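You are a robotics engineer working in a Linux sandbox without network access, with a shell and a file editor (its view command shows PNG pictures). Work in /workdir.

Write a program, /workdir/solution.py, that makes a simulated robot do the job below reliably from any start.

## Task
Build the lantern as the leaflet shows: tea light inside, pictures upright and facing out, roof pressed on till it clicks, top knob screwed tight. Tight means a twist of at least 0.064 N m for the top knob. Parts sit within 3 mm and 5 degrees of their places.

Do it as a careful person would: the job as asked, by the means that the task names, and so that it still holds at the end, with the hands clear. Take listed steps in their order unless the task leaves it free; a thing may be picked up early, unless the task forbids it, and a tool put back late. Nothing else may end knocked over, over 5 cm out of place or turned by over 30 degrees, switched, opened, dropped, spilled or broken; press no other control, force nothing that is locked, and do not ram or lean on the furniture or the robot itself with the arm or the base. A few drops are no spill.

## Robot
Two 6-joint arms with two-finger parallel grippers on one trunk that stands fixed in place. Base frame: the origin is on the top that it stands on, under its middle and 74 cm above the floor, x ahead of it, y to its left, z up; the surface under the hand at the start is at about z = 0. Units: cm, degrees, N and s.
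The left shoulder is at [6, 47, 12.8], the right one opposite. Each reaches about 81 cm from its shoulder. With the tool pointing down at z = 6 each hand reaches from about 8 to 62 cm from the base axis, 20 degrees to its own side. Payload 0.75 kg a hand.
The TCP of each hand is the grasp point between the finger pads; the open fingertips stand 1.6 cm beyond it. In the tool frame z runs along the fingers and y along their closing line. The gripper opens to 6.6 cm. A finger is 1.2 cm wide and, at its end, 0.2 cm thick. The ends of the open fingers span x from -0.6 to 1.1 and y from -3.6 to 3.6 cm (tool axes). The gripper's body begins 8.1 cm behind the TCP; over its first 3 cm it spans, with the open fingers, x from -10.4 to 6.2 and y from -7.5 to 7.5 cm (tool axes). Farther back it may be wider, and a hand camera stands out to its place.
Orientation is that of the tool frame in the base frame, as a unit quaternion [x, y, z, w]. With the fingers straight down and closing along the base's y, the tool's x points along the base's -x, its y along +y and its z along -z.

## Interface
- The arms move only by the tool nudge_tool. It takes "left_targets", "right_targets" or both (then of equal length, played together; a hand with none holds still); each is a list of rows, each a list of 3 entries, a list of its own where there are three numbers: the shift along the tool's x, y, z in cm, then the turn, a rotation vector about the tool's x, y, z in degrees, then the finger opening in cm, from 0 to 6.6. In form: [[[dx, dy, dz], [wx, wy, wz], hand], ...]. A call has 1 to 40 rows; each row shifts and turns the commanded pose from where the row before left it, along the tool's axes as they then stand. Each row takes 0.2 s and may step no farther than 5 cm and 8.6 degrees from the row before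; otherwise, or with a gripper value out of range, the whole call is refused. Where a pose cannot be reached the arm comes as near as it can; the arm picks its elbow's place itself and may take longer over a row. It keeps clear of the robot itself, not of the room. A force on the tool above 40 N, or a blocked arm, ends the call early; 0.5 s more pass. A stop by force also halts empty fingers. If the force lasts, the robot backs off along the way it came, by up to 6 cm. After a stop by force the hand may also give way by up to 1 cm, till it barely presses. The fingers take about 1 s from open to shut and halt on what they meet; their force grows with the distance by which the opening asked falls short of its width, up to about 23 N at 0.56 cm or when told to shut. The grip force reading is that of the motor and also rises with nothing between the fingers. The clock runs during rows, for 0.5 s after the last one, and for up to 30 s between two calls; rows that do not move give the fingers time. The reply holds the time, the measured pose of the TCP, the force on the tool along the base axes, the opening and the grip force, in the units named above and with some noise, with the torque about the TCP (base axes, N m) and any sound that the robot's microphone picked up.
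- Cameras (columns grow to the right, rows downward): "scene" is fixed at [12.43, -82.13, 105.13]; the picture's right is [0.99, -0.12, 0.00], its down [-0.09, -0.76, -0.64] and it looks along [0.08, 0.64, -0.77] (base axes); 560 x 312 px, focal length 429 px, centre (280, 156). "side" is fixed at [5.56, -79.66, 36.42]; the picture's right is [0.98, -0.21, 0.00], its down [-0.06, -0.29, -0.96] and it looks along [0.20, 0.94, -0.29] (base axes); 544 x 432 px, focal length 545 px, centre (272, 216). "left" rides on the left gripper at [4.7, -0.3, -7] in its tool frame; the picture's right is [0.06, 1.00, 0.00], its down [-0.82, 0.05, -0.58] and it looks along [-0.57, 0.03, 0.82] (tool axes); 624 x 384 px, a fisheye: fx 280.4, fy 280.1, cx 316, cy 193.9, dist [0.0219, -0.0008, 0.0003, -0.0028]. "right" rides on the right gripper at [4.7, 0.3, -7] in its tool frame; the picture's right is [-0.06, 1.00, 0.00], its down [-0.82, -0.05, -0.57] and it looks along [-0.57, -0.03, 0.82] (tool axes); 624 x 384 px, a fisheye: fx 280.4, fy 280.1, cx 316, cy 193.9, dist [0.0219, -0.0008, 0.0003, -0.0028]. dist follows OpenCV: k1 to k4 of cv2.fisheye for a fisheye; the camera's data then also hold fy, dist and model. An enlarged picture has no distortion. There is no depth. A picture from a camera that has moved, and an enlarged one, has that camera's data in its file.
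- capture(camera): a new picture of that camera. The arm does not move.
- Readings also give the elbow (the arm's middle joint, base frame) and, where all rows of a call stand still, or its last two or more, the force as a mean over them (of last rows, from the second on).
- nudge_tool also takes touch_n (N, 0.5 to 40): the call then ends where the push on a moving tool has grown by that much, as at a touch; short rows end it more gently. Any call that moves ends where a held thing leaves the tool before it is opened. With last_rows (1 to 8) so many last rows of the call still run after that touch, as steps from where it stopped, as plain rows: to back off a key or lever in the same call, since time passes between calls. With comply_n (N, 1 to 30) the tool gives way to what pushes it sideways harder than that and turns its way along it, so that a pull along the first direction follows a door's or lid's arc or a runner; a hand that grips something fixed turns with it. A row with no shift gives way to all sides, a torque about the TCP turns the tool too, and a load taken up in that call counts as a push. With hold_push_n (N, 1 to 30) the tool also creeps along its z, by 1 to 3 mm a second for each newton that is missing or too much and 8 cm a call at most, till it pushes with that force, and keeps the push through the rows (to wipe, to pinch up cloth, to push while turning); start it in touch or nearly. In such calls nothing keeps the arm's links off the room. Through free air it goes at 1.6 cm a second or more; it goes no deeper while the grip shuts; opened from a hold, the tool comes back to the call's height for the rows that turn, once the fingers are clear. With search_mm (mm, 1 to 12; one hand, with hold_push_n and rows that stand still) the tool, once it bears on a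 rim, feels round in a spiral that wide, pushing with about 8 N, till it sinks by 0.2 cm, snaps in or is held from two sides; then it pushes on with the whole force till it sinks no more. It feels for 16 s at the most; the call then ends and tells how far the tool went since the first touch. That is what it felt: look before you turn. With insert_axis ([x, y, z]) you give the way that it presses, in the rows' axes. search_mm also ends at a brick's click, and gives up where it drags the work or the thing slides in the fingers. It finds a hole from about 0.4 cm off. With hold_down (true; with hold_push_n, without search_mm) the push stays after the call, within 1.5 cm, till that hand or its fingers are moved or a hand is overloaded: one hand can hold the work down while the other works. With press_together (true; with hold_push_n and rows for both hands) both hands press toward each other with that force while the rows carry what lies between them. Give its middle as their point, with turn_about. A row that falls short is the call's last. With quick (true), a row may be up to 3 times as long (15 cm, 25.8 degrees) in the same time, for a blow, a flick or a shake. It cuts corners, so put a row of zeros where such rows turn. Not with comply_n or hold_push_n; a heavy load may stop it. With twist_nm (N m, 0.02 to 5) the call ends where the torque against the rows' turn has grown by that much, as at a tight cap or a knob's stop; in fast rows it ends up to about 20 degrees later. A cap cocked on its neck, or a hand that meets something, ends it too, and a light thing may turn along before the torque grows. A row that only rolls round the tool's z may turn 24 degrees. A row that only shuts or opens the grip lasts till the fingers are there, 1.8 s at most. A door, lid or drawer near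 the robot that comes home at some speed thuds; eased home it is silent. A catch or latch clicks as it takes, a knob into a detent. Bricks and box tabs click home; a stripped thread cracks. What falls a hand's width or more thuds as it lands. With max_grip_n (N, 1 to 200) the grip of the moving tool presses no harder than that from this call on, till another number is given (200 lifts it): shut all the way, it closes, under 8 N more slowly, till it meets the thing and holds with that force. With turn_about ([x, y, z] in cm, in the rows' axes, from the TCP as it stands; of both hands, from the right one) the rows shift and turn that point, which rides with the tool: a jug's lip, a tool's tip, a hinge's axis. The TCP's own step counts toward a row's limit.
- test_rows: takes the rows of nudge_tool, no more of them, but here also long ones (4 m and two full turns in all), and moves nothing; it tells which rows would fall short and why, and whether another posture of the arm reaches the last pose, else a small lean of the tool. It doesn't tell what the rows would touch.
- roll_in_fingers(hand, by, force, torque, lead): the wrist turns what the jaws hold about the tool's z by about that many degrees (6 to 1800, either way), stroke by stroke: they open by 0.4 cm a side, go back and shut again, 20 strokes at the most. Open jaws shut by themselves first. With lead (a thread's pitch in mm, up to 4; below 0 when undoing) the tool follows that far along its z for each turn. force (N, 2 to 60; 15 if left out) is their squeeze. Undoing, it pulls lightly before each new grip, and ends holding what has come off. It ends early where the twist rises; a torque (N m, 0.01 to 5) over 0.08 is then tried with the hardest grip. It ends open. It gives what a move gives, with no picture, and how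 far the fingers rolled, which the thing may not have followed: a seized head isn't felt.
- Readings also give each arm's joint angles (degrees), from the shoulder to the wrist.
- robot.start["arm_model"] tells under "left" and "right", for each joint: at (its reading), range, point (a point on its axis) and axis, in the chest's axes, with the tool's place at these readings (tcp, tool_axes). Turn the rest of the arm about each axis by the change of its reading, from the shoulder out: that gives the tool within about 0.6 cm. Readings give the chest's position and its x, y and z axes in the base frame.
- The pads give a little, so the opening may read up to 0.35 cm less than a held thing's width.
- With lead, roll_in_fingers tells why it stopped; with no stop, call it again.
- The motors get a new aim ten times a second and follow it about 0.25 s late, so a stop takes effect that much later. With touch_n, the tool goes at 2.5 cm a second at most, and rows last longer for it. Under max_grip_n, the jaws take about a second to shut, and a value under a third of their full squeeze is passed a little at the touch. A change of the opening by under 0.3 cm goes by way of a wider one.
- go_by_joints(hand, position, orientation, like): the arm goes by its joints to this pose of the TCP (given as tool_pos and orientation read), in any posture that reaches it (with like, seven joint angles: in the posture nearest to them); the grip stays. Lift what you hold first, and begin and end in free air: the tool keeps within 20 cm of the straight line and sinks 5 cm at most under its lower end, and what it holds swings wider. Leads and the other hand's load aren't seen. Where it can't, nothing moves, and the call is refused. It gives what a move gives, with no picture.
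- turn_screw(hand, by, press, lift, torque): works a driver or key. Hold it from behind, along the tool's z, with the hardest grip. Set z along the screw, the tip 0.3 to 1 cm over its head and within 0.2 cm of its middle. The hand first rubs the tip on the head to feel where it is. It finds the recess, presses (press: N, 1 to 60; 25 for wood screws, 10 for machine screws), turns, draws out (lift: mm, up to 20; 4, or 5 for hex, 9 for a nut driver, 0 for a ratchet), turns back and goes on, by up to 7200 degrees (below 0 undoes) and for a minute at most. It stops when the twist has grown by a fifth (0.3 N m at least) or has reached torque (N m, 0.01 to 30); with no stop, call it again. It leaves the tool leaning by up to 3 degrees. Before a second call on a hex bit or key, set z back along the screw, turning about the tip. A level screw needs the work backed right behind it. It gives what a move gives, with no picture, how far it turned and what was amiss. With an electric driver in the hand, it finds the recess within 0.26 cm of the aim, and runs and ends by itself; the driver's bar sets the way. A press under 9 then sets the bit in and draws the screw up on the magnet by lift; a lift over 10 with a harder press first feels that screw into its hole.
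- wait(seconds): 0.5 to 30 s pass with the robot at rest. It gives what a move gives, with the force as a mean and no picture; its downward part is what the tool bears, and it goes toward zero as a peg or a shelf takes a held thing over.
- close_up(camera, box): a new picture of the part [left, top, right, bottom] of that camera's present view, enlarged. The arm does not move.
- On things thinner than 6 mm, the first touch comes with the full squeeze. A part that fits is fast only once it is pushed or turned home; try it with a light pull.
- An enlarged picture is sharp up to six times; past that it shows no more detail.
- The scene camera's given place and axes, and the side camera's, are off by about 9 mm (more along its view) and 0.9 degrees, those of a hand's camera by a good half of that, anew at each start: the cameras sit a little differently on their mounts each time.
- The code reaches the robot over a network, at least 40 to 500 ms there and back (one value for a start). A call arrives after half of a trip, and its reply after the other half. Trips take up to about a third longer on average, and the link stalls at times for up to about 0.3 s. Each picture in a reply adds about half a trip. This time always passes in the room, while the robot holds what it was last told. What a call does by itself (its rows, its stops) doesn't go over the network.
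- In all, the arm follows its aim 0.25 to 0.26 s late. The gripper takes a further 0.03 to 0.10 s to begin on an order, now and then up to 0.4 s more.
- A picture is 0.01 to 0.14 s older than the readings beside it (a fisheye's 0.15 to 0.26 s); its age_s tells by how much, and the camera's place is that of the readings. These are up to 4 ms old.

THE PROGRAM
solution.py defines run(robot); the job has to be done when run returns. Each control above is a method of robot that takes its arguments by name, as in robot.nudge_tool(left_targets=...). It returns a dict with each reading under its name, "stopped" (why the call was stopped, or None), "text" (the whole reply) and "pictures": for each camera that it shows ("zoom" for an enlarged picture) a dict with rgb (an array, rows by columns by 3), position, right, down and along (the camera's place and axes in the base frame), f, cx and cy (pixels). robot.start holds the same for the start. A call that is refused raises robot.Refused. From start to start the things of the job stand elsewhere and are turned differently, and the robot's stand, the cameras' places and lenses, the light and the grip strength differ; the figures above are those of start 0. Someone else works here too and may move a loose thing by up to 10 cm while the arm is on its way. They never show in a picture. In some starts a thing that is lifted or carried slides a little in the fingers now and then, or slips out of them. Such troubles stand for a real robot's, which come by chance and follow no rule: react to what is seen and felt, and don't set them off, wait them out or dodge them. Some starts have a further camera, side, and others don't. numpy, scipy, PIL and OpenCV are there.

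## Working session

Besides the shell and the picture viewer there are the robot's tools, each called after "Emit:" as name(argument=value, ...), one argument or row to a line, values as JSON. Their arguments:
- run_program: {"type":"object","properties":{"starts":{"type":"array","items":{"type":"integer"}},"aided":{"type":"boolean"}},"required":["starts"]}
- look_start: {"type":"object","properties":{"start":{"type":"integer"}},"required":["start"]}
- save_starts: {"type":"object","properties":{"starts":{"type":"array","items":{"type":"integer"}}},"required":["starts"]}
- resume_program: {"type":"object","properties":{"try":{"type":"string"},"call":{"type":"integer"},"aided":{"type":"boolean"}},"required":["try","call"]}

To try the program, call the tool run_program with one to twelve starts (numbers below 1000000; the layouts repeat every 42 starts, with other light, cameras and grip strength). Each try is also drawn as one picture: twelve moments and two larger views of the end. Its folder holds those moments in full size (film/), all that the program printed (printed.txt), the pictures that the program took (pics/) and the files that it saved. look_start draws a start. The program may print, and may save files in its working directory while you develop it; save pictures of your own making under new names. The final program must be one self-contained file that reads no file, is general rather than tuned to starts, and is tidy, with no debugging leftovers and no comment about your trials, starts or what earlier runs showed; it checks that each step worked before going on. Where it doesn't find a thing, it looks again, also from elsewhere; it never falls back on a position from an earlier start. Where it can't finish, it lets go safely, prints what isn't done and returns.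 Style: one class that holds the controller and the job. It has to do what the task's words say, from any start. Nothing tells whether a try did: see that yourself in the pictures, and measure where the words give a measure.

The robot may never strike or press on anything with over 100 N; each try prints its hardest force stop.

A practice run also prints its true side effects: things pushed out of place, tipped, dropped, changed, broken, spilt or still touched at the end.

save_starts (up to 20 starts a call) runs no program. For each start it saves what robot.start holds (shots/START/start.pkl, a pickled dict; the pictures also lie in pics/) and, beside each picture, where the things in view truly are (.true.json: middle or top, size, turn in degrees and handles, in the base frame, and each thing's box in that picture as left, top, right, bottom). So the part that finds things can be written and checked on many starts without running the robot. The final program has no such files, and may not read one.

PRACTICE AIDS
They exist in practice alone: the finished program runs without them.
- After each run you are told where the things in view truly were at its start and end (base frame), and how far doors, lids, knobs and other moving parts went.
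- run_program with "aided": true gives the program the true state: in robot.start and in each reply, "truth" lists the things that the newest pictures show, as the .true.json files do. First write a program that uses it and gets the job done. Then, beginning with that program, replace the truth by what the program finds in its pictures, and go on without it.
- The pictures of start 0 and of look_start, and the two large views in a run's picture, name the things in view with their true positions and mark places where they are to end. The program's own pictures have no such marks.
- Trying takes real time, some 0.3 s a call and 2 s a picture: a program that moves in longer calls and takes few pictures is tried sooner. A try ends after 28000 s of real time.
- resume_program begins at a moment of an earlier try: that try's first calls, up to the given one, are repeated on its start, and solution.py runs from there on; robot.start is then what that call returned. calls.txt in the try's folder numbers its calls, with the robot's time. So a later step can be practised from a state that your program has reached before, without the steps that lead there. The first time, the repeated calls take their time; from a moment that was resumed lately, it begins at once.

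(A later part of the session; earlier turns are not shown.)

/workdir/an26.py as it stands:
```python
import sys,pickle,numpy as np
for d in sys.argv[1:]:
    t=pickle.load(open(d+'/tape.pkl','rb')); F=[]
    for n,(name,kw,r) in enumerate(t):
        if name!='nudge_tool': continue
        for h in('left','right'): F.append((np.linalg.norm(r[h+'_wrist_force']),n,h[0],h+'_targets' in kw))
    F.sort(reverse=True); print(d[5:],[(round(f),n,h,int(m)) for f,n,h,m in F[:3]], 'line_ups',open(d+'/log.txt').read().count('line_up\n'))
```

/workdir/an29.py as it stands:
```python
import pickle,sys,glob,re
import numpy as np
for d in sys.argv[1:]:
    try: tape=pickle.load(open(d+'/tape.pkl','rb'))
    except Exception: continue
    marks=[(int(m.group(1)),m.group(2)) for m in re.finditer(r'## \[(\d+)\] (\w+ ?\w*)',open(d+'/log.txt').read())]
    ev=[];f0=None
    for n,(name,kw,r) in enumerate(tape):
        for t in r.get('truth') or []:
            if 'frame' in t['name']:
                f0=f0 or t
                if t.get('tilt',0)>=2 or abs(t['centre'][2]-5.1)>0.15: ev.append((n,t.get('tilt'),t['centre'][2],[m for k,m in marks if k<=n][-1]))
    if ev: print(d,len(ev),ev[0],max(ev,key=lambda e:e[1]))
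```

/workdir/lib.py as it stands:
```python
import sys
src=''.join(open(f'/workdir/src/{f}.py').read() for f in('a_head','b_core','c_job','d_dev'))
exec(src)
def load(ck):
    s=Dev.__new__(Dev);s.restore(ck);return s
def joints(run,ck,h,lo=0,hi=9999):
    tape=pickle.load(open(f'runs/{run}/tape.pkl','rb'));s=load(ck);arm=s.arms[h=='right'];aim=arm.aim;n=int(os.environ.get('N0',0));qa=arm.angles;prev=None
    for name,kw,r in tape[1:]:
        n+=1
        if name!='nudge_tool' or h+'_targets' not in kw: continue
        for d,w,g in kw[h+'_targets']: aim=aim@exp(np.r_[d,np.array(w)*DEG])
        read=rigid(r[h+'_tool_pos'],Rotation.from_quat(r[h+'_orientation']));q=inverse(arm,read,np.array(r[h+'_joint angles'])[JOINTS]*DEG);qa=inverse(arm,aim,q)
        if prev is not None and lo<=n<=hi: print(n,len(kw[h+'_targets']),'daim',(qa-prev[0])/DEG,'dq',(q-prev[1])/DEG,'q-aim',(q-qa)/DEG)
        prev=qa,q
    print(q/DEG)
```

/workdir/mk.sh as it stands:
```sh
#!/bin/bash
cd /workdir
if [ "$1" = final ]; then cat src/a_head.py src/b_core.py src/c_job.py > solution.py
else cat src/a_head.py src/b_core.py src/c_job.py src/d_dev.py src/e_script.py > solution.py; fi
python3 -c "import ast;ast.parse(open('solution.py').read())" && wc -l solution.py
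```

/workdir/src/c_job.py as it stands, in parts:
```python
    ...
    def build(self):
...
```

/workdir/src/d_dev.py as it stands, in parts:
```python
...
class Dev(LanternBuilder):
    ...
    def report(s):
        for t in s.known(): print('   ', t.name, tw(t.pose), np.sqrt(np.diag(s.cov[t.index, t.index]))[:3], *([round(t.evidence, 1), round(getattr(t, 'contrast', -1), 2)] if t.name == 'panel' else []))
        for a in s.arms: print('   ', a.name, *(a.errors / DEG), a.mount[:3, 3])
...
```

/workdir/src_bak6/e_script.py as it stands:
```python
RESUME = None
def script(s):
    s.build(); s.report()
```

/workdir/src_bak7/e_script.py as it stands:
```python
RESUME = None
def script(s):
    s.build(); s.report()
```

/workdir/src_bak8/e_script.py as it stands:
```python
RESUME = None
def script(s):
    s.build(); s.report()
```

Emit:
run_program(
  starts=[123,106,91,98,94,51,31,85,52,54,45,49],
  aided=true,
)

```text
start 123: the program ran to its end; ended at 0 s after 0 calls; force stops 0; side effects: none; picture: runs/050_start123/film.png
truly, at the start (base frame, cm): electric tea light middle [7.0, 14.2, 2.0], turned 45.0 degrees; picture panel middle [29.5, 20.0, 4.4], turned -90.0 degrees; picture panel middle [29.5, 10.0, 4.4], turned -90.0 degrees; picture panel middle [29.5, -20.0, 4.4], turned -90.0 degrees; picture panel middle [29.5, -30.0, 4.4], turned -90.0 degrees; lantern roof middle [14.6, 30.4, 2.8], turned 81.0 degrees; top knob middle [38.7, -20.1, 1.7], turned -75.0 degrees; lantern frame middle [24.5, -5.0, 5.1], turned -90.0 degrees; leaflet middle [55.1, -5.6, 13.3], turned -94.0 degrees
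truly, at the end (base frame, cm): electric tea light middle [7.0, 14.2, 2.0], turned 45.0 degrees; picture panel middle [29.5, 20.0, 4.4], turned -90.0 degrees; picture panel middle [29.5, 10.0, 4.4], turned -90.0 degrees; picture panel middle [29.5, -20.0, 4.4], turned -90.0 degrees; picture panel middle [29.5, -30.0, 4.4], turned -90.0 degrees; lantern roof middle [14.6, 30.4, 2.8], turned 81.0 degrees; top knob middle [38.7, -20.1, 1.7], turned -75.0 degrees; lantern frame middle [24.5, -5.0, 5.1], turned -90.0 degrees; leaflet middle [55.1, -5.6, 13.3], turned -94.0 degrees
Traceback (most recent call last):
calls 0 pictures 0 cpu 0 clock 0.0

start 106: the program ran to its end; ended at 0 s after 0 calls; force stops 0; side effects: none; picture: runs/050_start106/film.png
truly, at the start (base frame, cm): electric tea light middle [41.0, 25.0, 2.0], turned -56.0 degrees; picture panel middle [29.5, 30.0, 4.4], turned -90.0 degrees; picture panel middle [29.5, 20.0, 4.4], turned -90.0 degrees; picture panel middle [29.5, -10.0, 4.4], turned -90.0 degrees; picture panel middle [29.5, -20.0, 4.4], turned -90.0 degrees; lantern roof middle [2.5, 23.3, 2.8], turned -26.0 degrees; top knob middle [35.3, -7.0, 1.7], turned -176.0 degrees; lantern frame middle [24.5, 5.0, 5.1], turned -90.0 degrees; leaflet middle [56.6, -1.9, 13.3], turned -104.0 degrees
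truly, at the end (base frame, cm): electric tea light middle [41.0, 25.0, 2.0], turned -56.0 degrees; picture panel middle [29.5, 30.0, 4.4], turned -90.0 degrees; picture panel middle [29.5, 20.0, 4.4], turned -90.0 degrees; picture panel middle [29.5, -10.0, 4.4], turned -90.0 degrees; picture panel middle [29.5, -20.0, 4.4], turned -90.0 degrees; lantern roof middle [2.5, 23.3, 2.8], turned -26.0 degrees; top knob middle [35.3, -7.0, 1.7], turned -176.0 degrees; lantern frame middle [24.5, 5.0, 5.1], turned -90.0 degrees; leaflet middle [56.6, -1.9, 13.3], turned -104.0 degrees
Traceback (most recent call last):
calls 0 pictures 0 cpu 0 clock 0.0

start 91: the program ran to its end; ended at 0 s after 0 calls; force stops 0; side effects: none; picture: runs/050_start91/film.png
truly, at the start (base frame, cm): electric tea light middle [12.1, -6.1, 2.0], turned -149.0 degrees; picture panel middle [29.5, 30.0, 4.4], turned -90.0 degrees; picture panel middle [29.5, 20.0, 4.4], turned -90.0 degrees; picture panel middle [29.5, -10.0, 4.4], turned -90.0 degrees; picture panel middle [29.5, -20.0, 4.4], turned -90.0 degrees; lantern roof middle [27.7, 45.8, 2.8], turned 125.0 degrees; top knob middle [15.9, 13.3, 1.7], turned -173.0 degrees; lantern frame middle [24.5, 5.0, 5.1], turned -90.0 degrees; leaflet middle [55.2, 1.1, 13.3], turned -77.0 degrees
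truly, at the end (base frame, cm): electric tea light middle [12.1, -6.1, 2.0], turned -149.0 degrees; picture panel middle [29.5, 30.0, 4.4], turned -90.0 degrees; picture panel middle [29.5, 20.0, 4.4], turned -90.0 degrees; picture panel middle [29.5, -10.0, 4.4], turned -90.0 degrees; picture panel middle [29.5, -20.0, 4.4], turned -90.0 degrees; lantern roof middle [27.7, 45.8, 2.8], turned 125.0 degrees; top knob middle [15.9, 13.3, 1.7], turned -173.0 degrees; lantern frame middle [24.5, 5.0, 5.1], turned -90.0 degrees; leaflet middle [55.2, 1.1, 13.3], turned -77.0 degrees
Traceback (most recent call last):
calls 0 pictures 0 cpu 0 clock 0.0

start 98: the program ran to its end; ended at 0 s after 0 calls; force stops 0; side effects: none; picture: runs/050_start98/film.png
truly, at the start (base frame, cm): electric tea light middle [44.8, 20.7, 2.0], turned 35.0 degrees; picture panel middle [29.5, 30.0, 4.4], turned -90.0 degrees; picture panel middle [29.5, 20.0, 4.4], turned -90.0 degrees; picture panel middle [29.5, -10.0, 4.4], turned -90.0 degrees; picture panel middle [29.5, -20.0, 4.4], turned -90.0 degrees; lantern roof middle [14.9, 31.5, 2.8], turned -102.0 degrees; top knob middle [21.3, -8.2, 1.7], turned -65.0 degrees; leaflet middle [53.9, -8.9, 13.3], turned -99.0 degrees; lantern frame middle [24.5, 5.0, 5.1], turned -90.0 degrees
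truly, at the end (base frame, cm): electric tea light middle [44.8, 20.7, 2.0], turned 35.0 degrees; picture panel middle [29.5, 30.0, 4.4], turned -90.0 degrees; picture panel middle [29.5, 20.0, 4.4], turned -90.0 degrees; picture panel middle [29.5, -10.0, 4.4], turned -90.0 degrees; picture panel middle [29.5, -20.0, 4.4], turned -90.0 degrees; lantern roof middle [14.9, 31.5, 2.8], turned -102.0 degrees; top knob middle [21.3, -8.2, 1.7], turned -65.0 degrees; leaflet middle [53.9, -8.9, 13.3], turned -99.0 degrees; lantern frame middle [24.5, 5.0, 5.1], turned -90.0 degrees
Traceback (most recent call last):
calls 0 pictures 0 cpu 0 clock 0.0

start 94: the program ran to its end; ended at 0 s after 0 calls; force stops 0; side effects: none; picture: runs/050_start94/film.png
truly, at the start (base frame, cm): electric tea light middle [4.5, -12.3, 2.0], turned -108.0 degrees; picture panel middle [24.5, 25.0, 4.4], turned -90.0 degrees; picture panel middle [24.5, 15.0, 4.4], turned -90.0 degrees; picture panel middle [24.5, -15.0, 4.4], turned -90.0 degrees; picture panel middle [24.5, -25.0, 4.4], turned -90.0 degrees; lantern roof middle [6.1, 29.7, 2.8], turned -11.0 degrees; top knob middle [7.6, 6.4, 1.7], turned 166.0 degrees; lantern frame middle [19.5, 0.0, 5.1], turned -90.0 degrees; leaflet middle [41.2, -9.3, 13.3], turned -82.0 degrees
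truly, at the end (base frame, cm): electric tea light middle [4.5, -12.3, 2.0], turned -108.0 degrees; picture panel middle [24.5, 25.0, 4.4], turned -90.0 degrees; picture panel middle [24.5, 15.0, 4.4], turned -90.0 degrees; picture panel middle [24.5, -15.0, 4.4], turned -90.0 degrees; picture panel middle [24.5, -25.0, 4.4], turned -90.0 degrees; lantern roof middle [6.1, 29.7, 2.8], turned -11.0 degrees; top knob middle [7.6, 6.4, 1.7], turned 166.0 degrees; lantern frame middle [19.5, 0.0, 5.1], turned -90.0 degrees; leaflet middle [41.2, -9.3, 13.3], turned -82.0 degrees
Traceback (most recent call last):
calls 0 pictures 0 cpu 0 clock 0.0

start 51: the program ran to its end; ended at 0 s after 0 calls; force stops 0; side effects: none; picture: runs/050_start51/film.png
truly, at the start (base frame, cm): electric tea light middle [16.2, -14.9, 2.0], turned 89.0 degrees; picture panel middle [24.5, 30.0, 4.4], turned -90.0 degrees; picture panel middle [24.5, 20.0, 4.4], turned -90.0 degrees; picture panel middle [24.5, -10.0, 4.4], turned -90.0 degrees; picture panel middle [24.5, -20.0, 4.4], turned -90.0 degrees; lantern roof middle [5.4, 20.4, 2.8], turned -169.0 degrees; top knob middle [35.4, 19.1, 1.7], turned 42.0 degrees; leaflet middle [44.6, -7.1, 13.3], turned -74.0 degrees; lantern frame middle [19.5, 5.0, 5.1], turned -90.0 degrees
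truly, at the end (base frame, cm): electric tea light middle [16.2, -14.9, 2.0], turned 89.0 degrees; picture panel middle [24.5, 30.0, 4.4], turned -90.0 degrees; picture panel middle [24.5, 20.0, 4.4], turned -90.0 degrees; picture panel middle [24.5, -10.0, 4.4], turned -90.0 degrees; picture panel middle [24.5, -20.0, 4.4], turned -90.0 degrees; lantern roof middle [5.4, 20.4, 2.8], turned -169.0 degrees; top knob middle [35.4, 19.1, 1.7], turned 42.0 degrees; leaflet middle [44.6, -7.1, 13.3], turned -74.0 degrees; lantern frame middle [19.5, 5.0, 5.1], turned -90.0 degrees
Traceback (most recent call last):
calls 0 pictures 0 cpu 0 clock 0.0

start 31: the program ran to its end; ended at 0 s after 0 calls; force stops 0; side effects: none; picture: runs/050_start31/film.png
truly, at the start (base frame, cm): electric tea light middle [13.0, 18.0, 2.0], turned 82.0 degrees; picture panel middle [29.5, 20.0, 4.4], turned -90.0 degrees; picture panel middle [29.5, 10.0, 4.4], turned -90.0 degrees; picture panel middle [29.5, -20.0, 4.4], turned -90.0 degrees; picture panel middle [29.5, -30.0, 4.4], turned -90.0 degrees; lantern roof middle [12.3, 33.9, 2.8], turned -83.0 degrees; top knob middle [40.2, 12.5, 1.7], turned 17.0 degrees; leaflet middle [50.1, -16.8, 13.3], turned -84.0 degrees; lantern frame middle [24.5, -5.0, 5.1], turned -90.0 degrees
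truly, at the end (base frame, cm): electric tea light middle [13.0, 18.0, 2.0], turned 82.0 degrees; picture panel middle [29.5, 20.0, 4.4], turned -90.0 degrees; picture panel middle [29.5, 10.0, 4.4], turned -90.0 degrees; picture panel middle [29.5, -20.0, 4.4], turned -90.0 degrees; picture panel middle [29.5, -30.0, 4.4], turned -90.0 degrees; lantern roof middle [12.3, 33.9, 2.8], turned -83.0 degrees; top knob middle [40.2, 12.5, 1.7], turned 17.0 degrees; leaflet middle [50.1, -16.8, 13.3], turned -84.0 degrees; lantern frame middle [24.5, -5.0, 5.1], turned -90.0 degrees
Traceback (most recent call last):
calls 0 pictures 0 cpu 0 clock 0.0

start 85: the program ran to its end; ended at 0 s after 0 calls; force stops 0; side effects: none; picture: runs/050_start85/film.png
truly, at the start (base frame, cm): electric tea light middle [34.5, -7.6, 2.0], turned 9.0 degrees; picture panel middle [24.5, 20.0, 4.4], turned -90.0 degrees; picture panel middle [24.5, 10.0, 4.4], turned -90.0 degrees; picture panel middle [24.5, -20.0, 4.4], turned -90.0 degrees; picture panel middle [24.5, -30.0, 4.4], turned -90.0 degrees; lantern roof middle [6.4, 19.8, 2.8], turned 121.0 degrees; top knob middle [33.4, -29.6, 1.7], turned 24.0 degrees; lantern frame middle [19.5, -5.0, 5.1], turned -90.0 degrees; leaflet middle [52.2, -4.3, 13.3], turned -102.0 degrees
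truly, at the end (base frame, cm): electric tea light middle [34.5, -7.6, 2.0], turned 9.0 degrees; picture panel middle [24.5, 20.0, 4.4], turned -90.0 degrees; picture panel middle [24.5, 10.0, 4.4], turned -90.0 degrees; picture panel middle [24.5, -20.0, 4.4], turned -90.0 degrees; picture panel middle [24.5, -30.0, 4.4], turned -90.0 degrees; lantern roof middle [6.4, 19.8, 2.8], turned 121.0 degrees; top knob middle [33.4, -29.6, 1.7], turned 24.0 degrees; lantern frame middle [19.5, -5.0, 5.1], turned -90.0 degrees; leaflet middle [52.2, -4.3, 13.3], turned -102.0 degrees
Traceback (most recent call last):
calls 0 pictures 0 cpu 0 clock 0.0

start 52: the program ran to its end; ended at 0 s after 0 calls; force stops 0; side effects: none; picture: runs/050_start52/film.png
truly, at the start (base frame, cm): electric tea light middle [4.5, -12.3, 2.0], turned -108.0 degrees; picture panel middle [24.5, 25.0, 4.4], turned -90.0 degrees; picture panel middle [24.5, 15.0, 4.4], turned -90.0 degrees; picture panel middle [24.5, -15.0, 4.4], turned -90.0 degrees; picture panel middle [24.5, -25.0, 4.4], turned -90.0 degrees; lantern roof middle [6.1, 29.7, 2.8], turned -11.0 degrees; top knob middle [7.6, 6.4, 1.7], turned 166.0 degrees; leaflet middle [41.2, -9.3, 13.3], turned -82.0 degrees; lantern frame middle [19.5, 0.0, 5.1], turned -90.0 degrees
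truly, at the end (base frame, cm): electric tea light middle [4.5, -12.3, 2.0], turned -108.0 degrees; picture panel middle [24.5, 25.0, 4.4], turned -90.0 degrees; picture panel middle [24.5, 15.0, 4.4], turned -90.0 degrees; picture panel middle [24.5, -15.0, 4.4], turned -90.0 degrees; picture panel middle [24.5, -25.0, 4.4], turned -90.0 degrees; lantern roof middle [6.1, 29.7, 2.8], turned -11.0 degrees; top knob middle [7.6, 6.4, 1.7], turned 166.0 degrees; leaflet middle [41.2, -9.3, 13.3], turned -82.0 degrees; lantern frame middle [19.5, 0.0, 5.1], turned -90.0 degrees
Traceback (most recent call last):
calls 0 pictures 0 cpu 0 clock 0.0

start 54: the program ran to its end; ended at 0 s after 0 calls; force stops 0; side effects: none; picture: runs/050_start54/film.png
truly, at the start (base frame, cm): electric tea light middle [9.2, -10.9, 2.0], turned -69.0 degrees; picture panel middle [24.5, 25.0, 4.4], turned -90.0 degrees; picture panel middle [24.5, 15.0, 4.4], turned -90.0 degrees; picture panel middle [24.5, -15.0, 4.4], turned -90.0 degrees; picture panel middle [24.5, -25.0, 4.4], turned -90.0 degrees; lantern roof middle [6.6, 31.5, 2.8], turned 100.0 degrees; top knob middle [29.2, -4.8, 1.7], turned 31.0 degrees; lantern frame middle [19.5, 0.0, 5.1], turned -90.0 degrees; leaflet middle [47.8, -2.3, 13.3], turned -84.0 degrees; stock carton middle [56.5, -54.0, 5.5], turned -85.0 degrees
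truly, at the end (base frame, cm): electric tea light middle [9.2, -10.9, 2.0], turned -69.0 degrees; picture panel middle [24.5, 25.0, 4.4], turned -90.0 degrees; picture panel middle [24.5, 15.0, 4.4], turned -90.0 degrees; picture panel middle [24.5, -15.0, 4.4], turned -90.0 degrees; picture panel middle [24.5, -25.0, 4.4], turned -90.0 degrees; lantern roof middle [6.6, 31.5, 2.8], turned 100.0 degrees; top knob middle [29.2, -4.8, 1.7], turned 31.0 degrees; lantern frame middle [19.5, 0.0, 5.1], turned -90.0 degrees; leaflet middle [47.8, -2.3, 13.3], turned -84.0 degrees; stock carton middle [56.5, -54.0, 5.5], turned -85.0 degrees
Traceback (most recent call last):
calls 0 pictures 0 cpu 0 clock 0.0

start 45: the program ran to its end; ended at 0 s after 0 calls; force stops 0; side effects: none; picture: runs/050_start45/film.png
truly, at the start (base frame, cm): electric tea light middle [35.3, -6.7, 2.0], turned -45.0 degrees; picture panel middle [29.5, 30.0, 4.4], turned -90.0 degrees; picture panel middle [29.5, 20.0, 4.4], turned -90.0 degrees; picture panel middle [29.5, -10.0, 4.4], turned -90.0 degrees; picture panel middle [29.5, -20.0, 4.4], turned -90.0 degrees; lantern roof middle [17.4, 29.3, 2.8], turned -148.0 degrees; top knob middle [11.8, 8.8, 1.7], turned 28.0 degrees; lantern frame middle [24.5, 5.0, 5.1], turned -90.0 degrees; leaflet middle [54.2, -1.8, 13.3], turned -87.0 degrees
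truly, at the end (base frame, cm): electric tea light middle [35.3, -6.7, 2.0], turned -45.0 degrees; picture panel middle [29.5, 30.0, 4.4], turned -90.0 degrees; picture panel middle [29.5, 20.0, 4.4], turned -90.0 degrees; picture panel middle [29.5, -10.0, 4.4], turned -90.0 degrees; picture panel middle [29.5, -20.0, 4.4], turned -90.0 degrees; lantern roof middle [17.4, 29.3, 2.8], turned -148.0 degrees; top knob middle [11.8, 8.8, 1.7], turned 28.0 degrees; lantern frame middle [24.5, 5.0, 5.1], turned -90.0 degrees; leaflet middle [54.2, -1.8, 13.3], turned -87.0 degrees
Traceback (most recent call last):
calls 0 pictures 0 cpu 0 clock 0.0

start 49: the program ran to its end; ended at 0 s after 0 calls; force stops 0; side effects: none; picture: runs/050_start49/film.png
truly, at the start (base frame, cm): electric tea light middle [12.1, -6.1, 2.0], turned -149.0 degrees; picture panel middle [29.5, 30.0, 4.4], turned -90.0 degrees; picture panel middle [29.5, 20.0, 4.4], turned -90.0 degrees; picture panel middle [29.5, -10.0, 4.4], turned -90.0 degrees; picture panel middle [29.5, -20.0, 4.4], turned -90.0 degrees; lantern roof middle [27.7, 45.8, 2.8], turned 125.0 degrees; top knob middle [15.9, 13.3, 1.7], turned -173.0 degrees; lantern frame middle [24.5, 5.0, 5.1], turned -90.0 degrees; leaflet middle [55.2, 1.1, 13.3], turned -77.0 degrees
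truly, at the end (base frame, cm): electric tea light middle [12.1, -6.1, 2.0], turned -149.0 degrees; picture panel middle [29.5, 30.0, 4.4], turned -90.0 degrees; picture panel middle [29.5, 20.0, 4.4], turned -90.0 degrees; picture panel middle [29.5, -10.0, 4.4], turned -90.0 degrees; picture panel middle [29.5, -20.0, 4.4], turned -90.0 degrees; lantern roof middle [27.7, 45.8, 2.8], turned 125.0 degrees; top knob middle [15.9, 13.3, 1.7], turned -173.0 degrees; lantern frame middle [24.5, 5.0, 5.1], turned -90.0 degrees; leaflet middle [55.2, 1.1, 13.3], turned -77.0 degrees
Traceback (most recent call last):
calls 0 pictures 0 cpu 0 clock 0.0
```

```bash
cd /workdir && cat runs/050_start123/log.txt | tail -20; md5sum solution.py final_v2.py; cat src/e_script.py
```

```text
    script(s)
    ~~~~~~^^^
  File "solution.py", line 1619, in script
    s.build(); s.report()
    ~~~~~~~^^
  File "solution.py", line 1482, in build
    while self.steps_left() and self.setbacks < 8:
          ~~~~~~~~~~~~~~~^^
  File "solution.py", line 1618, in <lambda>
    s.steps_left = lambda: [x for x in full() if x[0] in ("survey", "tea light")]
                                       ~~~~^^
  File "solution.py", line 1542, in steps_left
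    if len(left) != s.count: s.count = len(left); s.keep(f's{9 - len(left)}'); s.truth()
                                                  ~~~~~~^^^^^^^^^^^^^^^^^^^^^
  File "solution.py", line 1585, in keep
    pickle.dump({k: v for k, v in s.__dict__.items() if k != 'robot'}, open(f'ck_{tag}.pkl', 'wb'))
    ~~~~~~~~~~~^^^^^^^^^^^^^^^^^^^^^^^^^^^^^^^^^^^^^^^^^^^^^^^^^^^^^^^^^^^^^^^^^^^^^^^^^^^^^^^^^^^^
AttributeError: Can't get local object 'script.<locals>.<lambda>'

calls 0 pictures 0 cpu 0 clock 0.0
e430262d2cbe40537b6550aeab5ad69f  solution.py
25a24e1fefad35f6d088ce70cf84d6fd  final_v2.py
RESUME = None
def script(s):
    full = s.steps_left
    s.steps_left = lambda: [x for x in full() if x[0] in ("survey", "tea light")]
    s.build(); s.report()
```

```bash
cd /workdir && cat > src/e_script.py <<'E'
RESUME = None
def script(s):
    full = Dev.steps_left
    Dev.steps_left = lambda s: [x for x in full(s) if x[0] in ("survey", "tea light")]
    s.build(); s.report()
E
./mk.sh
```

```text
1619 solution.py
```

Emit:
run_program(
  starts=[123,106,91,98],
  aided=true,
)

```text
start 123: the program ran to its end; ended at 143 s after 81 calls; force stops 0; side effects: none; picture: runs/051_start123/film.png
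truly, at the start (base frame, cm): electric tea light middle [7.0, 14.2, 2.0], turned 45.0 degrees; picture panel middle [29.5, 20.0, 4.4], turned -90.0 degrees; picture panel middle [29.5, 10.0, 4.4], turned -90.0 degrees; picture panel middle [29.5, -20.0, 4.4], turned -90.0 degrees; picture panel middle [29.5, -30.0, 4.4], turned -90.0 degrees; lantern roof middle [14.6, 30.4, 2.8], turned 81.0 degrees; top knob middle [38.7, -20.1, 1.7], turned -75.0 degrees; lantern frame middle [24.5, -5.0, 5.1], turned -90.0 degrees; leaflet middle [55.1, -5.6, 13.3], turned -94.0 degrees
truly, at the end (base frame, cm): electric tea light middle [24.4, -4.9, 3.8], turned -44.0 degrees; picture panel middle [29.5, 20.0, 4.4], turned -90.0 degrees; picture panel middle [29.5, 10.0, 4.4], turned -90.0 degrees; picture panel middle [29.5, -20.0, 4.4], turned -90.0 degrees; picture panel middle [29.5, -30.0, 4.4], turned -90.0 degrees; lantern roof middle [14.6, 30.4, 2.8], turned 81.0 degrees; top knob middle [38.7, -20.1, 1.7], turned -75.0 degrees; lantern frame middle [24.4, -4.9, 5.1], turned -90.0 degrees
The lantern is built.
calls 81 pictures 28 cpu 16 clock 142.6

start 106: the program ran to its end; ended at 155 s after 78 calls; force stops 0; side effects: none; picture: runs/051_start106/film.png
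truly, at the start (base frame, cm): electric tea light middle [41.0, 25.0, 2.0], turned -56.0 degrees; picture panel middle [29.5, 30.0, 4.4], turned -90.0 degrees; picture panel middle [29.5, 20.0, 4.4], turned -90.0 degrees; picture panel middle [29.5, -10.0, 4.4], turned -90.0 degrees; picture panel middle [29.5, -20.0, 4.4], turned -90.0 degrees; lantern roof middle [2.5, 23.3, 2.8], turned -26.0 degrees; top knob middle [35.3, -7.0, 1.7], turned -176.0 degrees; lantern frame middle [24.5, 5.0, 5.1], turned -90.0 degrees; leaflet middle [56.6, -1.9, 13.3], turned -104.0 degrees
truly, at the end (base frame, cm): electric tea light middle [24.4, 5.1, 3.8], turned -57.0 degrees; picture panel middle [29.5, 30.0, 4.4], turned -90.0 degrees; picture panel middle [29.5, 20.0, 4.4], turned -90.0 degrees; picture panel middle [29.5, -10.0, 4.4], turned -90.0 degrees; picture panel middle [29.5, -20.0, 4.4], turned -90.0 degrees; lantern roof middle [2.5, 23.3, 2.8], turned -26.0 degrees; top knob middle [35.3, -7.0, 1.7], turned -176.0 degrees; lantern frame middle [24.4, 5.1, 5.1], turned -90.0 degrees
The lantern is built.
calls 78 pictures 28 cpu 14 clock 155.1

start 91: the program ran to its end; ended at 427 s after 333 calls; force stops 0; side effects: none; picture: runs/051_start91/film.png
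truly, at the start (base frame, cm): electric tea light middle [12.1, -6.1, 2.0], turned -149.0 degrees; picture panel middle [29.5, 30.0, 4.4], turned -90.0 degrees; picture panel middle [29.5, 20.0, 4.4], turned -90.0 degrees; picture panel middle [29.5, -10.0, 4.4], turned -90.0 degrees; picture panel middle [29.5, -20.0, 4.4], turned -90.0 degrees; lantern roof middle [27.7, 45.8, 2.8], turned 125.0 degrees; top knob middle [15.9, 13.3, 1.7], turned -173.0 degrees; lantern frame middle [24.5, 5.0, 5.1], turned -90.0 degrees; leaflet middle [55.2, 1.1, 13.3], turned -77.0 degrees
truly, at the end (base frame, cm): electric tea light middle [24.4, 5.1, 3.8], turned -152.0 degrees; picture panel middle [29.5, 30.0, 4.4], turned -90.0 degrees; picture panel middle [29.5, 20.0, 4.4], turned -90.0 degrees; picture panel middle [29.5, -10.0, 4.4], turned -90.0 degrees; picture panel middle [29.5, -20.0, 4.4], turned -90.0 degrees; lantern roof middle [27.7, 45.8, 2.8], turned 125.0 degrees; top knob middle [15.9, 13.3, 1.7], turned -173.0 degrees; lantern frame middle [24.5, 5.0, 5.1], turned -90.0 degrees
Setback: the tea light does not go in
The lantern is built.
calls 333 pictures 59 cpu 33 clock 426.4

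start 98: the program ran to its end; ended at 127 s after 78 calls; force stops 0; side effects: none; picture: runs/051_start98/film.png
truly, at the start (base frame, cm): electric tea light middle [44.8, 20.7, 2.0], turned 35.0 degrees; picture panel middle [29.5, 30.0, 4.4], turned -90.0 degrees; picture panel middle [29.5, 20.0, 4.4], turned -90.0 degrees; picture panel middle [29.5, -10.0, 4.4], turned -90.0 degrees; picture panel middle [29.5, -20.0, 4.4], turned -90.0 degrees; lantern roof middle [14.9, 31.5, 2.8], turned -102.0 degrees; top knob middle [21.3, -8.2, 1.7], turned -65.0 degrees; leaflet middle [53.9, -8.9, 13.3], turned -99.0 degrees; lantern frame middle [24.5, 5.0, 5.1], turned -90.0 degrees
truly, at the end (base frame, cm): electric tea light middle [24.5, 5.0, 3.8], turned 35.0 degrees; picture panel middle [29.5, 30.0, 4.4], turned -90.0 degrees; picture panel middle [29.5, 20.0, 4.4], turned -90.0 degrees; picture panel middle [29.5, -10.0, 4.4], turned -90.0 degrees; picture panel middle [29.5, -20.0, 4.4], turned -90.0 degrees; lantern roof middle [14.9, 31.5, 2.8], turned -102.0 degrees; top knob middle [21.3, -8.2, 1.7], turned -65.0 degrees; lantern frame middle [24.4, 5.0, 5.1], turned -90.0 degrees
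The lantern is built.
calls 78 pictures 28 cpu 15 clock 126.5
```

```bash
cd /workdir && sed -n '/checkpoint s[18] /,$p' runs/051_start91/log.txt | grep -v TRUE | sed -n 1,110p | cut -c1-190; python3 an29.py runs/051_*; python3 an26.py runs/051_*; cat an30.py ovs.py
```

```text
== checkpoint s1 call 27 clock 65.5
## [27] grasp tea light left at [12.35 -6.25  0.   -0.01  0.01  0.  ] grip [  0.21   0.     2.33   0.   175.     0.  ]
   m[30] l f485 tea light ok sup 0.94 n 173 chi 3 [0.43 0.08 0.42 0.06 0.58 0.36]
   m[30] l f485 rack      ok sup 0.90 n 37 chi 3 [ 0.16 -0.16  0.07 -0.09 -0.1  -0.14]
    st[31] -1.34 off [-0.   -0.41  4.94 -0.55 -0.79  0.15] lag [-0.14  0.28 -0.42] F [-0.8, -2.6, 4.5] 5.9
    st[32] -0.87 off [-0.03 -0.35  4.18 -0.43 -0.45 -0.34] lag [-0.11  0.31 -0.51] F [-0.1, -1.8, 3.8] 5.9
    st[33] -0.41 off [ 0.07 -0.08  3.59  0.02 -0.34 -0.04] lag [-0.18  0.26 -0.32] F [-0.4, -4.2, 3.6] 5.9
    st[34] -0.20 off [ 0.07 -0.04  3.38 -0.1  -0.23 -0.01] lag [-0.21  0.27 -0.31] F [1.0, -3.0, 3.6] 5.9
   m[35] l f380 tea light ok sup 0.91 n 169 chi 1 [-0.01  0.04 -0.01  0.03  0.26  0.11]
   m[35] l f380 rack      ok sup 0.82 n 63 chi 1 [-0.01 -0.07  0.07  0.   -0.17 -0.09]
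    st[36] -1.13 off [-0.1  -0.04  2.42 -0.32  0.13  0.08] lag [-0.09  0.27 -0.46] F [0.4, -3.3, 3.2] 5.9
    st[37] -0.55 off [-0.09  0.12  1.43  0.37  0.23  0.05] lag [-0.04  0.15 -0.02] F [-0.6, 7.0, 1.4] 5.9
   m[38] l f372 tea light ok sup 0.87 n 164 chi 0 [ 0.   -0.02  0.01 -0.    0.04  0.01]
   m[38] l f372 rack      ok sup 0.83 n 62 chi 1 [-0.05 -0.01  0.07  0.04 -0.18 -0.02]
    st[39] -0.85 off [ 0.02 -0.04  0.97  0.03  0.32  0.09] lag [-0.1   0.24 -0.42] F [-0.1, -3.7, 4.1] 5.9
    st[40] -0.58 off [ 0.15 -0.04  0.37 -0.31 -0.04  0.15] lag [-0.21  0.24 -0.4 ] F [0.4, -3.1, 5.0] 5.9
    st[41] -0.22 off [ 0.09  0.01  0.13 -0.31 -0.04  0.29] lag [-0.23  0.2  -0.38] F [0.3, -3.8, 4.2] 5.9
    st[42] -0.20 off [ 0.05  0.3  -0.45  0.85  0.07  0.  ] lag [-0.26 -0.05  0.01] F [-0.9, 12.3, 0.0] 5.9
    st[44]  1.00 off [0.   0.17 0.36 0.8  0.02 0.09] lag [-0.2  -0.14  0.63] F [-1.3, 10.6, -2.2] 3.57
    st[45]  4.00 off [ 0.    0.2   3.29  1.35 -0.02  0.21] lag [-0.18 -0.26  1.72] F [0.1, -2.2, -5.8] 3.57
   m[48] l f568 frame     ok sup 0.77 n 444 chi 0 [ 0.08  0.06 -0.02  0.05  0.03 -0.06]
   m[48] l f568 tea light ok sup 0.78 n 126 chi 0 [ 0.04  0.01 -0.01 -0.22 -0.92 -0.01]
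   m[49] r f598 frame     ok sup 0.85 n 760 chi 0 [ 0.32  0.07  0.03  0.07 -0.02 -0.5 ]
   m[49] r f598 tea light NO sup 0.46 n 35 chi 2 [ 0.    0.01 -0.05  0.1   0.1  -0.  ]
   W[49] tea light True [ 0.06 -0.33 11.19 -0.43 -1.05  0.25] hand [0.33 0.01 1.89] [ -3.96   0.85 -57.15]
## [49] line_up
    st[50] -2.00 off [-0.05 -0.08  9.42 -0.29 -0.73 -0.13] lag [ 0.04  0.28 -0.53] F [0.5, -2.3, 5.5] 3.57
    st[51] -2.00 off [ 0.    0.02  7.5  -0.05 -0.43 -0.06] lag [ 0.02  0.24 -0.61] F [0.1, -1.8, 4.7] 3.57
    st[52] -2.00 off [ 0.02  0.04  5.5  -0.03 -0.02  0.01] lag [ 0.    0.21 -0.6 ] F [1.5, -1.8, 4.2] 3.57
    st[53] -2.00 off [-0.03  0.07  3.39 -0.22  0.03 -0.02] lag [ 0.05  0.16 -0.48] F [0.7, -2.0, 3.8] 3.57
    st[54] -1.07 off [-0.01 -0.01  2.29 -0.09  0.12  0.06] lag [ 0.05  0.19 -0.46] F [-0.2, -1.7, 3.9] 3.57
    st[55] -0.41 off [0.04 0.   1.87 0.03 0.1  0.1 ] lag [ 0.    0.19 -0.45] F [0.6, -1.7, 3.7] 3.57
    st[56] -0.20 off [ 0.05 -0.02  1.74  0.03  0.1   0.11] lag [-0.03  0.21 -0.52] F [0.5, -1.9, 4.0] 3.57
    st[57] -0.20 off [0.04 0.02 1.52 0.03 0.09 0.13] lag [-0.06  0.18 -0.5 ] F [1.0, -1.8, 4.0] 3.57
   m[58] l f389 frame     ok sup 0.64 n 237 chi 0 [-0.01  0.01  0.1   0.12  0.45  0.2 ]
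   m[58] l f389 tea light ok sup 0.85 n 122 chi 0 [-0.03  0.01  0.03  0.2   1.11  0.02]
   m[59] r f919 frame     ok sup 0.86 n 546 chi 1 [-0.05 -0.07 -0.06 -0.08  0.24 -0.02]
   m[59] r f919 tea light ok sup 0.96 n 38 chi 1 [ 0.   -0.   -0.03 -0.05 -0.02  0.  ]
   W[59] tea light True [ 0.02  0.01  1.44  0.    0.24 -0.08] hand [0.34 0.01 1.87] [ -4.42   0.8  -57.12]
    st[60] -0.30 off [ 0.04 -0.03  1.13  0.01  0.24 -0.06] lag [-0.09  0.22 -0.49] F [0.5, -2.4, 3.7] 3.57
    st[61] -0.30 off [ 0.02  0.01  0.89  0.01  0.23 -0.04] lag [-0.1   0.19 -0.53] F [0.8, -1.7, 3.6] 3.57
    st[62] -0.30 off [ 0.15 -0.01  0.61 -0.2  -0.34  0.11] lag [-0.23  0.2  -0.56] F [0.7, -1.7, 4.6] 3.57
    st[63] -0.20 off [ 0.11  0.06  0.45  0.04 -0.34 -0.1 ] lag [-0.27  0.15 -0.6 ] F [-1.4, 5.2, 5.6] 3.57
    st[64] -0.20 off [ 0.11  0.06  0.44 -0.08 -0.23 -0.1 ] lag [-0.34  0.11 -0.8 ] F [-1.0, 3.6, 7.4] 3.57
    st[65] -0.20 off [ 0.11  0.05  0.44 -0.08 -0.23 -0.1 ] lag [-0.36  0.11 -1.  ] F [-0.6, 2.4, 11.1] 3.57
    st[66]  1.60 off [-0.19  0.31  0.57  0.83  0.48  0.02] lag [-0.08 -0.12  0.48] F [0.8, 1.2, -3.7] 3.57
    st[67]  1.00 off [-0.21  0.4   0.96  1.63  0.74 -0.  ] lag [ 0.02 -0.36  1.1 ] F [0.4, -0.1, -4.4] 3.57
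    st[68]  1.00 off [-0.13  0.19  1.85  0.59  0.2   0.16] lag [ 0.07 -0.37  1.22] F [0.3, -0.5, -5.9] 3.57
    st[69]  1.00 off [-0.07  0.03  2.86  0.13  0.11 -0.15] lag [ 0.09 -0.32  1.22] F [0.0, 0.5, -5.5] 3.57
## [69] line_up
    st[70] -0.75 off [ 0.01 -0.25  2.9  -0.56 -0.23 -0.16] lag [ 0.07 -0.08  0.43] F [2.4, -4.7, -0.8] 3.57
    st[71] -0.78 off [ 0.07 -0.42  2.66 -1.24 -0.35 -0.25] lag [ 0.02  0.11 -0.11] F [2.0, -5.0, 2.0] 3.57
    st[72] -0.64 off [ 0.1  -0.45  2.39 -1.57 -0.58 -0.45] lag [-0.01  0.21 -0.47] F [0.2, -2.6, 3.0] 3.57
    st[73] -0.47 off [ 0.09 -0.22  1.68 -0.88 -0.37 -0.04] lag [-0.02  0.09 -0.23] F [-1.7, 6.0, 1.4] 3.57
    st[74] -0.20 off [ 0.09 -0.17  1.56 -0.65 -0.37 -0.03] lag [-0.07  0.17 -0.32] F [-0.4, 2.3, 1.7] 3.57
   m[75] l f385 frame     ok sup 0.76 n 236 chi 0 [-0.03  0.03  0.02 -0.3  -0.09 -0.34]
   m[75] l f385 tea light ok sup 0.86 n 122 chi 0 [-0.01  0.    0.01  0.15  0.7   0.01]
   m[76] r f919 frame     ok sup 0.89 n 537 chi 1 [ 0.    0.05  0.03  0.02 -0.13  0.08]
   m[76] r f919 tea light ok sup 0.97 n 38 chi 1 [ 0.01 -0.   -0.03 -0.05  0.02 -0.  ]
   W[76] tea light True [ 0.1  -0.2   1.56 -0.47  0.01  0.18] hand [0.34 0.01 1.87] [ -4.69   0.74 -57.1 ]
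    st[77] -0.30 off [ 0.07 -0.09  1.24 -0.    0.12  0.1 ] lag [-0.1   0.18 -0.3 ] F [-1.8, 5.0, 0.5] 3.57
    st[78] -0.30 off [ 0.07 -0.05  1.09  0.12  0.11  0.11] lag [-0.15  0.2  -0.45] F [0.7, -2.3, 3.5] 3.57
    st[79] -0.30 off [ 0.07 -0.03  0.86  0.    0.22  0.01] lag [-0.16  0.17 -0.51] F [0.8, -1.7, 3.6] 3.57
    st[80] -0.30 off [ 0.05 -0.02  0.48 -0.22 -0.02  0.16] lag [-0.17  0.18 -0.43] F [1.7, -4.9, 6.9] 3.56
    st[81] -0.20 off [ 0.05 -0.02  0.48 -0.22 -0.02  0.16] lag [-0.2   0.18 -0.63] F [-0.4, 0.7, 7.8] 3.57
    st[82] -0.20 off [ 0.08 -0.07  0.48 -0.33 -0.13  0.16] lag [-0.24  0.23 -0.83] F [0.0, 0.1, 10.8] 3.56
    st[83]  1.60 off [-0.04  0.3   0.62  0.7   0.22  0.16] lag [-0.13 -0.1   0.63] F [1.0, -2.7, -4.2] 3.57
    st[84]  1.00 off [-0.1   0.44  1.11  1.6   0.48  0.12] lag [-0.07 -0.37  1.14] F [1.0, 0.4, -5.9] 3.57
    st[85]  1.00 off [-0.06  0.23  2.04  0.45  0.16 -0.19] lag [-0.05 -0.4   1.21] F [-0.4, -0.3, -7.2] 3.57
    st[86]  1.00 off [-0.09  0.04  3.05  0.33 -0.03 -0.16] lag [ 0.02 -0.34  1.2 ] F [0.3, 0.0, -6.0] 3.57
## [86] line_up
    st[87] -0.87 off [-0.01 -0.23  3.09 -0.59 -0.26 -0.3 ] lag [-0.01 -0.09  0.3 ] F [1.2, -3.9, -0.2] 3.57
    st[88] -0.89 off [ 0.11 -0.55  2.97 -1.62 -0.61 -0.3 ] lag [-0.11  0.24 -0.47] F [-0.2, -1.5, 3.8] 3.57
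    st[89] -0.82 off [ 0.02 -0.35  2.17 -1.61 -0.52 -0.11] lag [-0.03  0.15 -0.48] F [-0.2, -0.2, 3.1] 3.57
    st[90] -0.34 off [-0.08  0.05  1.41 -0.    0.04  0.08] lag [ 0.05 -0.01 -0.06] F [-3.4, 10.5, -0.7] 3.57
   m[91] l f387 frame     ok sup 0.78 n 236 chi 0 [ 0.01  0.02  0.01 -0.18 -0.16 -0.18]
   m[91] l f387 tea light ok sup 0.83 n 123 chi 0 [-0.   -0.    0.   -0.1  -0.27 -0.  ]
   m[92] r f921 frame     ok sup 0.87 n 538 chi 0 [-0.01 -0.01 -0.02  0.02  0.02 -0.03]
   m[92] r f921 tea light ok sup 0.94 n 36 chi 1 [ 0.02 -0.   -0.01 -0.04  0.12 -0.01]
   W[92] tea light True [-0.08 -0.02  1.41  0.08  0.37  0.16] hand [0.34 0.01 1.87] [ -4.84   0.73 -57.09]
    st[93] -0.30 off [-0.01 -0.12  1.45 -0.15  0.25  0.15] lag [ 0.01  0.11 -0.39] F [-1.3, 0.5, 2.7] 3.57
    st[94] -0.30 off [ 0.04 -0.21  1.27 -0.5   0.24  0.16] lag [-0.03  0.21 -0.51] F [-0.1, -2.3, 5.3] 3.57
    st[95] -0.30 off [ 0.1  -0.2   0.98 -0.26  0.12  0.07] lag [-0.09  0.25 -0.52] F [-0.3, -1.6, 5.2] 3.57
    st[96] -0.30 off [ 0.12 -0.1   0.63 -0.25 -0.01  0.1 ] lag [-0.16  0.27 -0.47] F [0.5, -1.2, 3.2] 3.57
    st[97] -0.20 off [ 0.13 -0.07  0.52 -0.25 -0.13  0.11] lag [-0.24  0.3  -0.57] F [2.0, -3.4, 7.0] 3.56
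    st[98] -0.20 off [ 0.14 -0.1   0.5  -0.25 -0.13  0.11] lag [-0.33  0.37 -0.74] F [0.5, -4.5, 10.7] 3.56
    st[99]  1.60 off [-0.02  0.32  0.59  0.89  0.22  0.23] lag [-0.18 -0.01  0.76] F [-0.1, -1.6, -3.9] 3.57
    st[100]  1.00 off [-0.12  0.47  1.35  1.44  0.48  0.17] lag [-0.1  -0.31  1.01] F [1.9, -4.3, -3.9] 3.57
    st[101]  1.00 off [-0.08  0.24  2.18  0.75  0.27 -0.14] lag [-0.07 -0.33  1.19] F [1.0, 0.5, -6.1] 3.57
    st[102]  1.00 off [-0.12 -0.04  3.23  0.16  0.07 -0.13] lag [ 0.01 -0.19  1.14] F [0.7, -1.7, -6.2] 3.57
## [102] line_up
    st[103] -0.98 off [-0.02 -0.42  3.21 -0.75 -0.4  -0.25] lag [-0.02  0.16  0.18] F [3.2, -8.8, 1.1] 3.57
    st[104] -0.97 off [ 0.04 -0.5   2.77 -1.43 -0.65 -0.33] lag [-0.05  0.3  -0.35] F [0.7, -4.3, 3.4] 3.57
    st[105] -0.70 off [ 0.01 -0.26  2.03 -1.07 -0.57 -0.37] lag [-0.03  0.17 -0.31] F [-2.6, 4.4, 2.1] 3.57
    st[106] -0.26 off [-0.04 -0.03  1.63 -0.28 -0.23  0.01] lag [ 0.01  0.11 -0.17] F [-3.5, 7.8, 0.0] 3.57
   m[107] l f389 frame     ok sup 0.78 n 249 chi 0 [ 0.04  0.01  0.02 -0.13 -0.07  0.04]
   m[107] l f389 tea light ok sup 0.82 n 121 chi 0 [-0.01  0.    0.    0.16  0.26  0.  ]
   m[108] r f927 frame     ok sup 0.87 n 572 chi 0 [-0.01  0.    0.01  0.01 -0.03 -0.  ]
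   m[108] r f927 tea light ok sup 0.95 n 35 chi 2 [ 0.04 -0.   -0.   -0.05  0.08 -0.01]
   W[108] tea light True [-0.02 -0.01  1.61 -0.11  0.04 -0.04] hand [0.34 0.01 1.87] [ -5.01   0.65 -57.07]
    st[109] -0.30 off [ 0.01 -0.05  1.45  0.11  0.15 -0.03] lag [-0.03  0.14 -0.31] F [-0.9, 3.5, 1.9] 3.57
    st[110] -0.30 off [ 0.08 -0.19  1.36 -0.23 -0.09 -0.03] lag [-0.1   0.3  -0.52] F [1.0, -1.8, 3.5] 3.57
    st[111] -0.30 off [ 0.06 -0.23  1.11 -0.34 -0.1  -0.12] lag [-0.09  0.38 -0.57] F [0.5, -1.6, 4.4] 3.57
    st[112] -0.30 off [-0.01 -0.    0.75 -0.22 -0.01  0.03] lag [-0.06  0.29 -0.5 ] F [0.2, -3.6, 3.5] 3.57
    st[113] -0.27 off [ 0.04  0.02  0.59 -0.34 -0.02  0.16] lag [-0.1   0.25 -0.6 ] F [0.3, -2.0, 3.1] 3.57
    st[114] -0.20 off [ 0.05 -0.    0.5  -0.22 -0.02  0.05] lag [-0.13  0.26 -0.71] F [-2.7, 7.7, 5.9] 3.56
    st[115] -0.20 off [ 0.05 -0.    0.49 -0.22 -0.02  0.05] lag [-0.14  0.26 -0.9 ] F [-3.4, 7.1, 8.7] 3.57
    st[116]  1.60 off [-0.11  0.46  0.75  1.25  0.68 -0.18] lag [-0.01 -0.15  0.44] F [-1.7, 5.3, -2.8] 3.57
    st[117]  1.00 off [-0.09  0.41  1.06  1.01  0.46  0.36] lag [ 0.03 -0.36  1.14] F [1.4, -2.4, -5.6] 3.57
    st[118]  1.00 off [0.06 0.18 2.06 0.75 0.38 0.37] lag [-0.08 -0.35  1.14] F [0.6, -0.2, -6.8] 3.57
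051_start106 [(12, 48, 'l', 1), (12, 11, 'r', 1), (11, 27, 'r', 1)] line_ups 1
051_start123 [(19, 47, 'l', 1), (17, 53, 'l', 1), (16, 64, 'l', 1)] line_ups 1
051_start91 [(16, 253, 'l', 1), (15, 259, 'l', 1), (14, 29, 'l', 1)] line_ups 13
051_start98 [(13, 69, 'l', 1), (10, 25, 'r', 1), (9, 47, 'l', 1)] line_ups 1
from lib import *
run,lo,hi=sys.argv[1],int(sys.argv[2]),int(sys.argv[3])
tape=pickle.load(open(f'{run}/tape.pkl','rb'))
for n,(name,kw,r) in enumerate(tape):
    if lo<=n<=hi:
        t=[(x['name'][-5:],x['centre'],x['tilt']) for x in r.get('truth') or [] if any(k in x['name'] for k in sys.argv[4:])]
        if name=='nudge_tool':
            h=list(kw)[0][:-8]; k=kw[h+'_targets']
            print(n,h[0],len(k),np.array(r[h+'_tool_pos']),'F',r[h+'_wrist_force'],r[h+'_opening'],*t)
        else: print(n,name,*t)
import sys,glob
from PIL import Image
run=sys.argv[1]; ns=[int(x) for x in sys.argv[2:]]
fs=[f for n in ns for f in glob.glob(f'runs/{run}/ov/{n:04d}_*.jpg')]
ims=[Image.open(f) for f in fs]; ims=[im.resize((int(im.width*440/im.height),440)) if im.width<1.3*im.height else im for im in ims]
w=max(i.width for i in ims); h=max(i.height for i in ims); c=min(len(ims),3 if w<500 else 2)
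W=Image.new('RGB',(w*c,h*((len(ims)+c-1)//c)))
for i,im in enumerate(ims): W.paste(im,((i%c)*w,(i//c)*h))
W.save('/tmp/v.png'); print([f.split('/')[-1] for f in fs])
```

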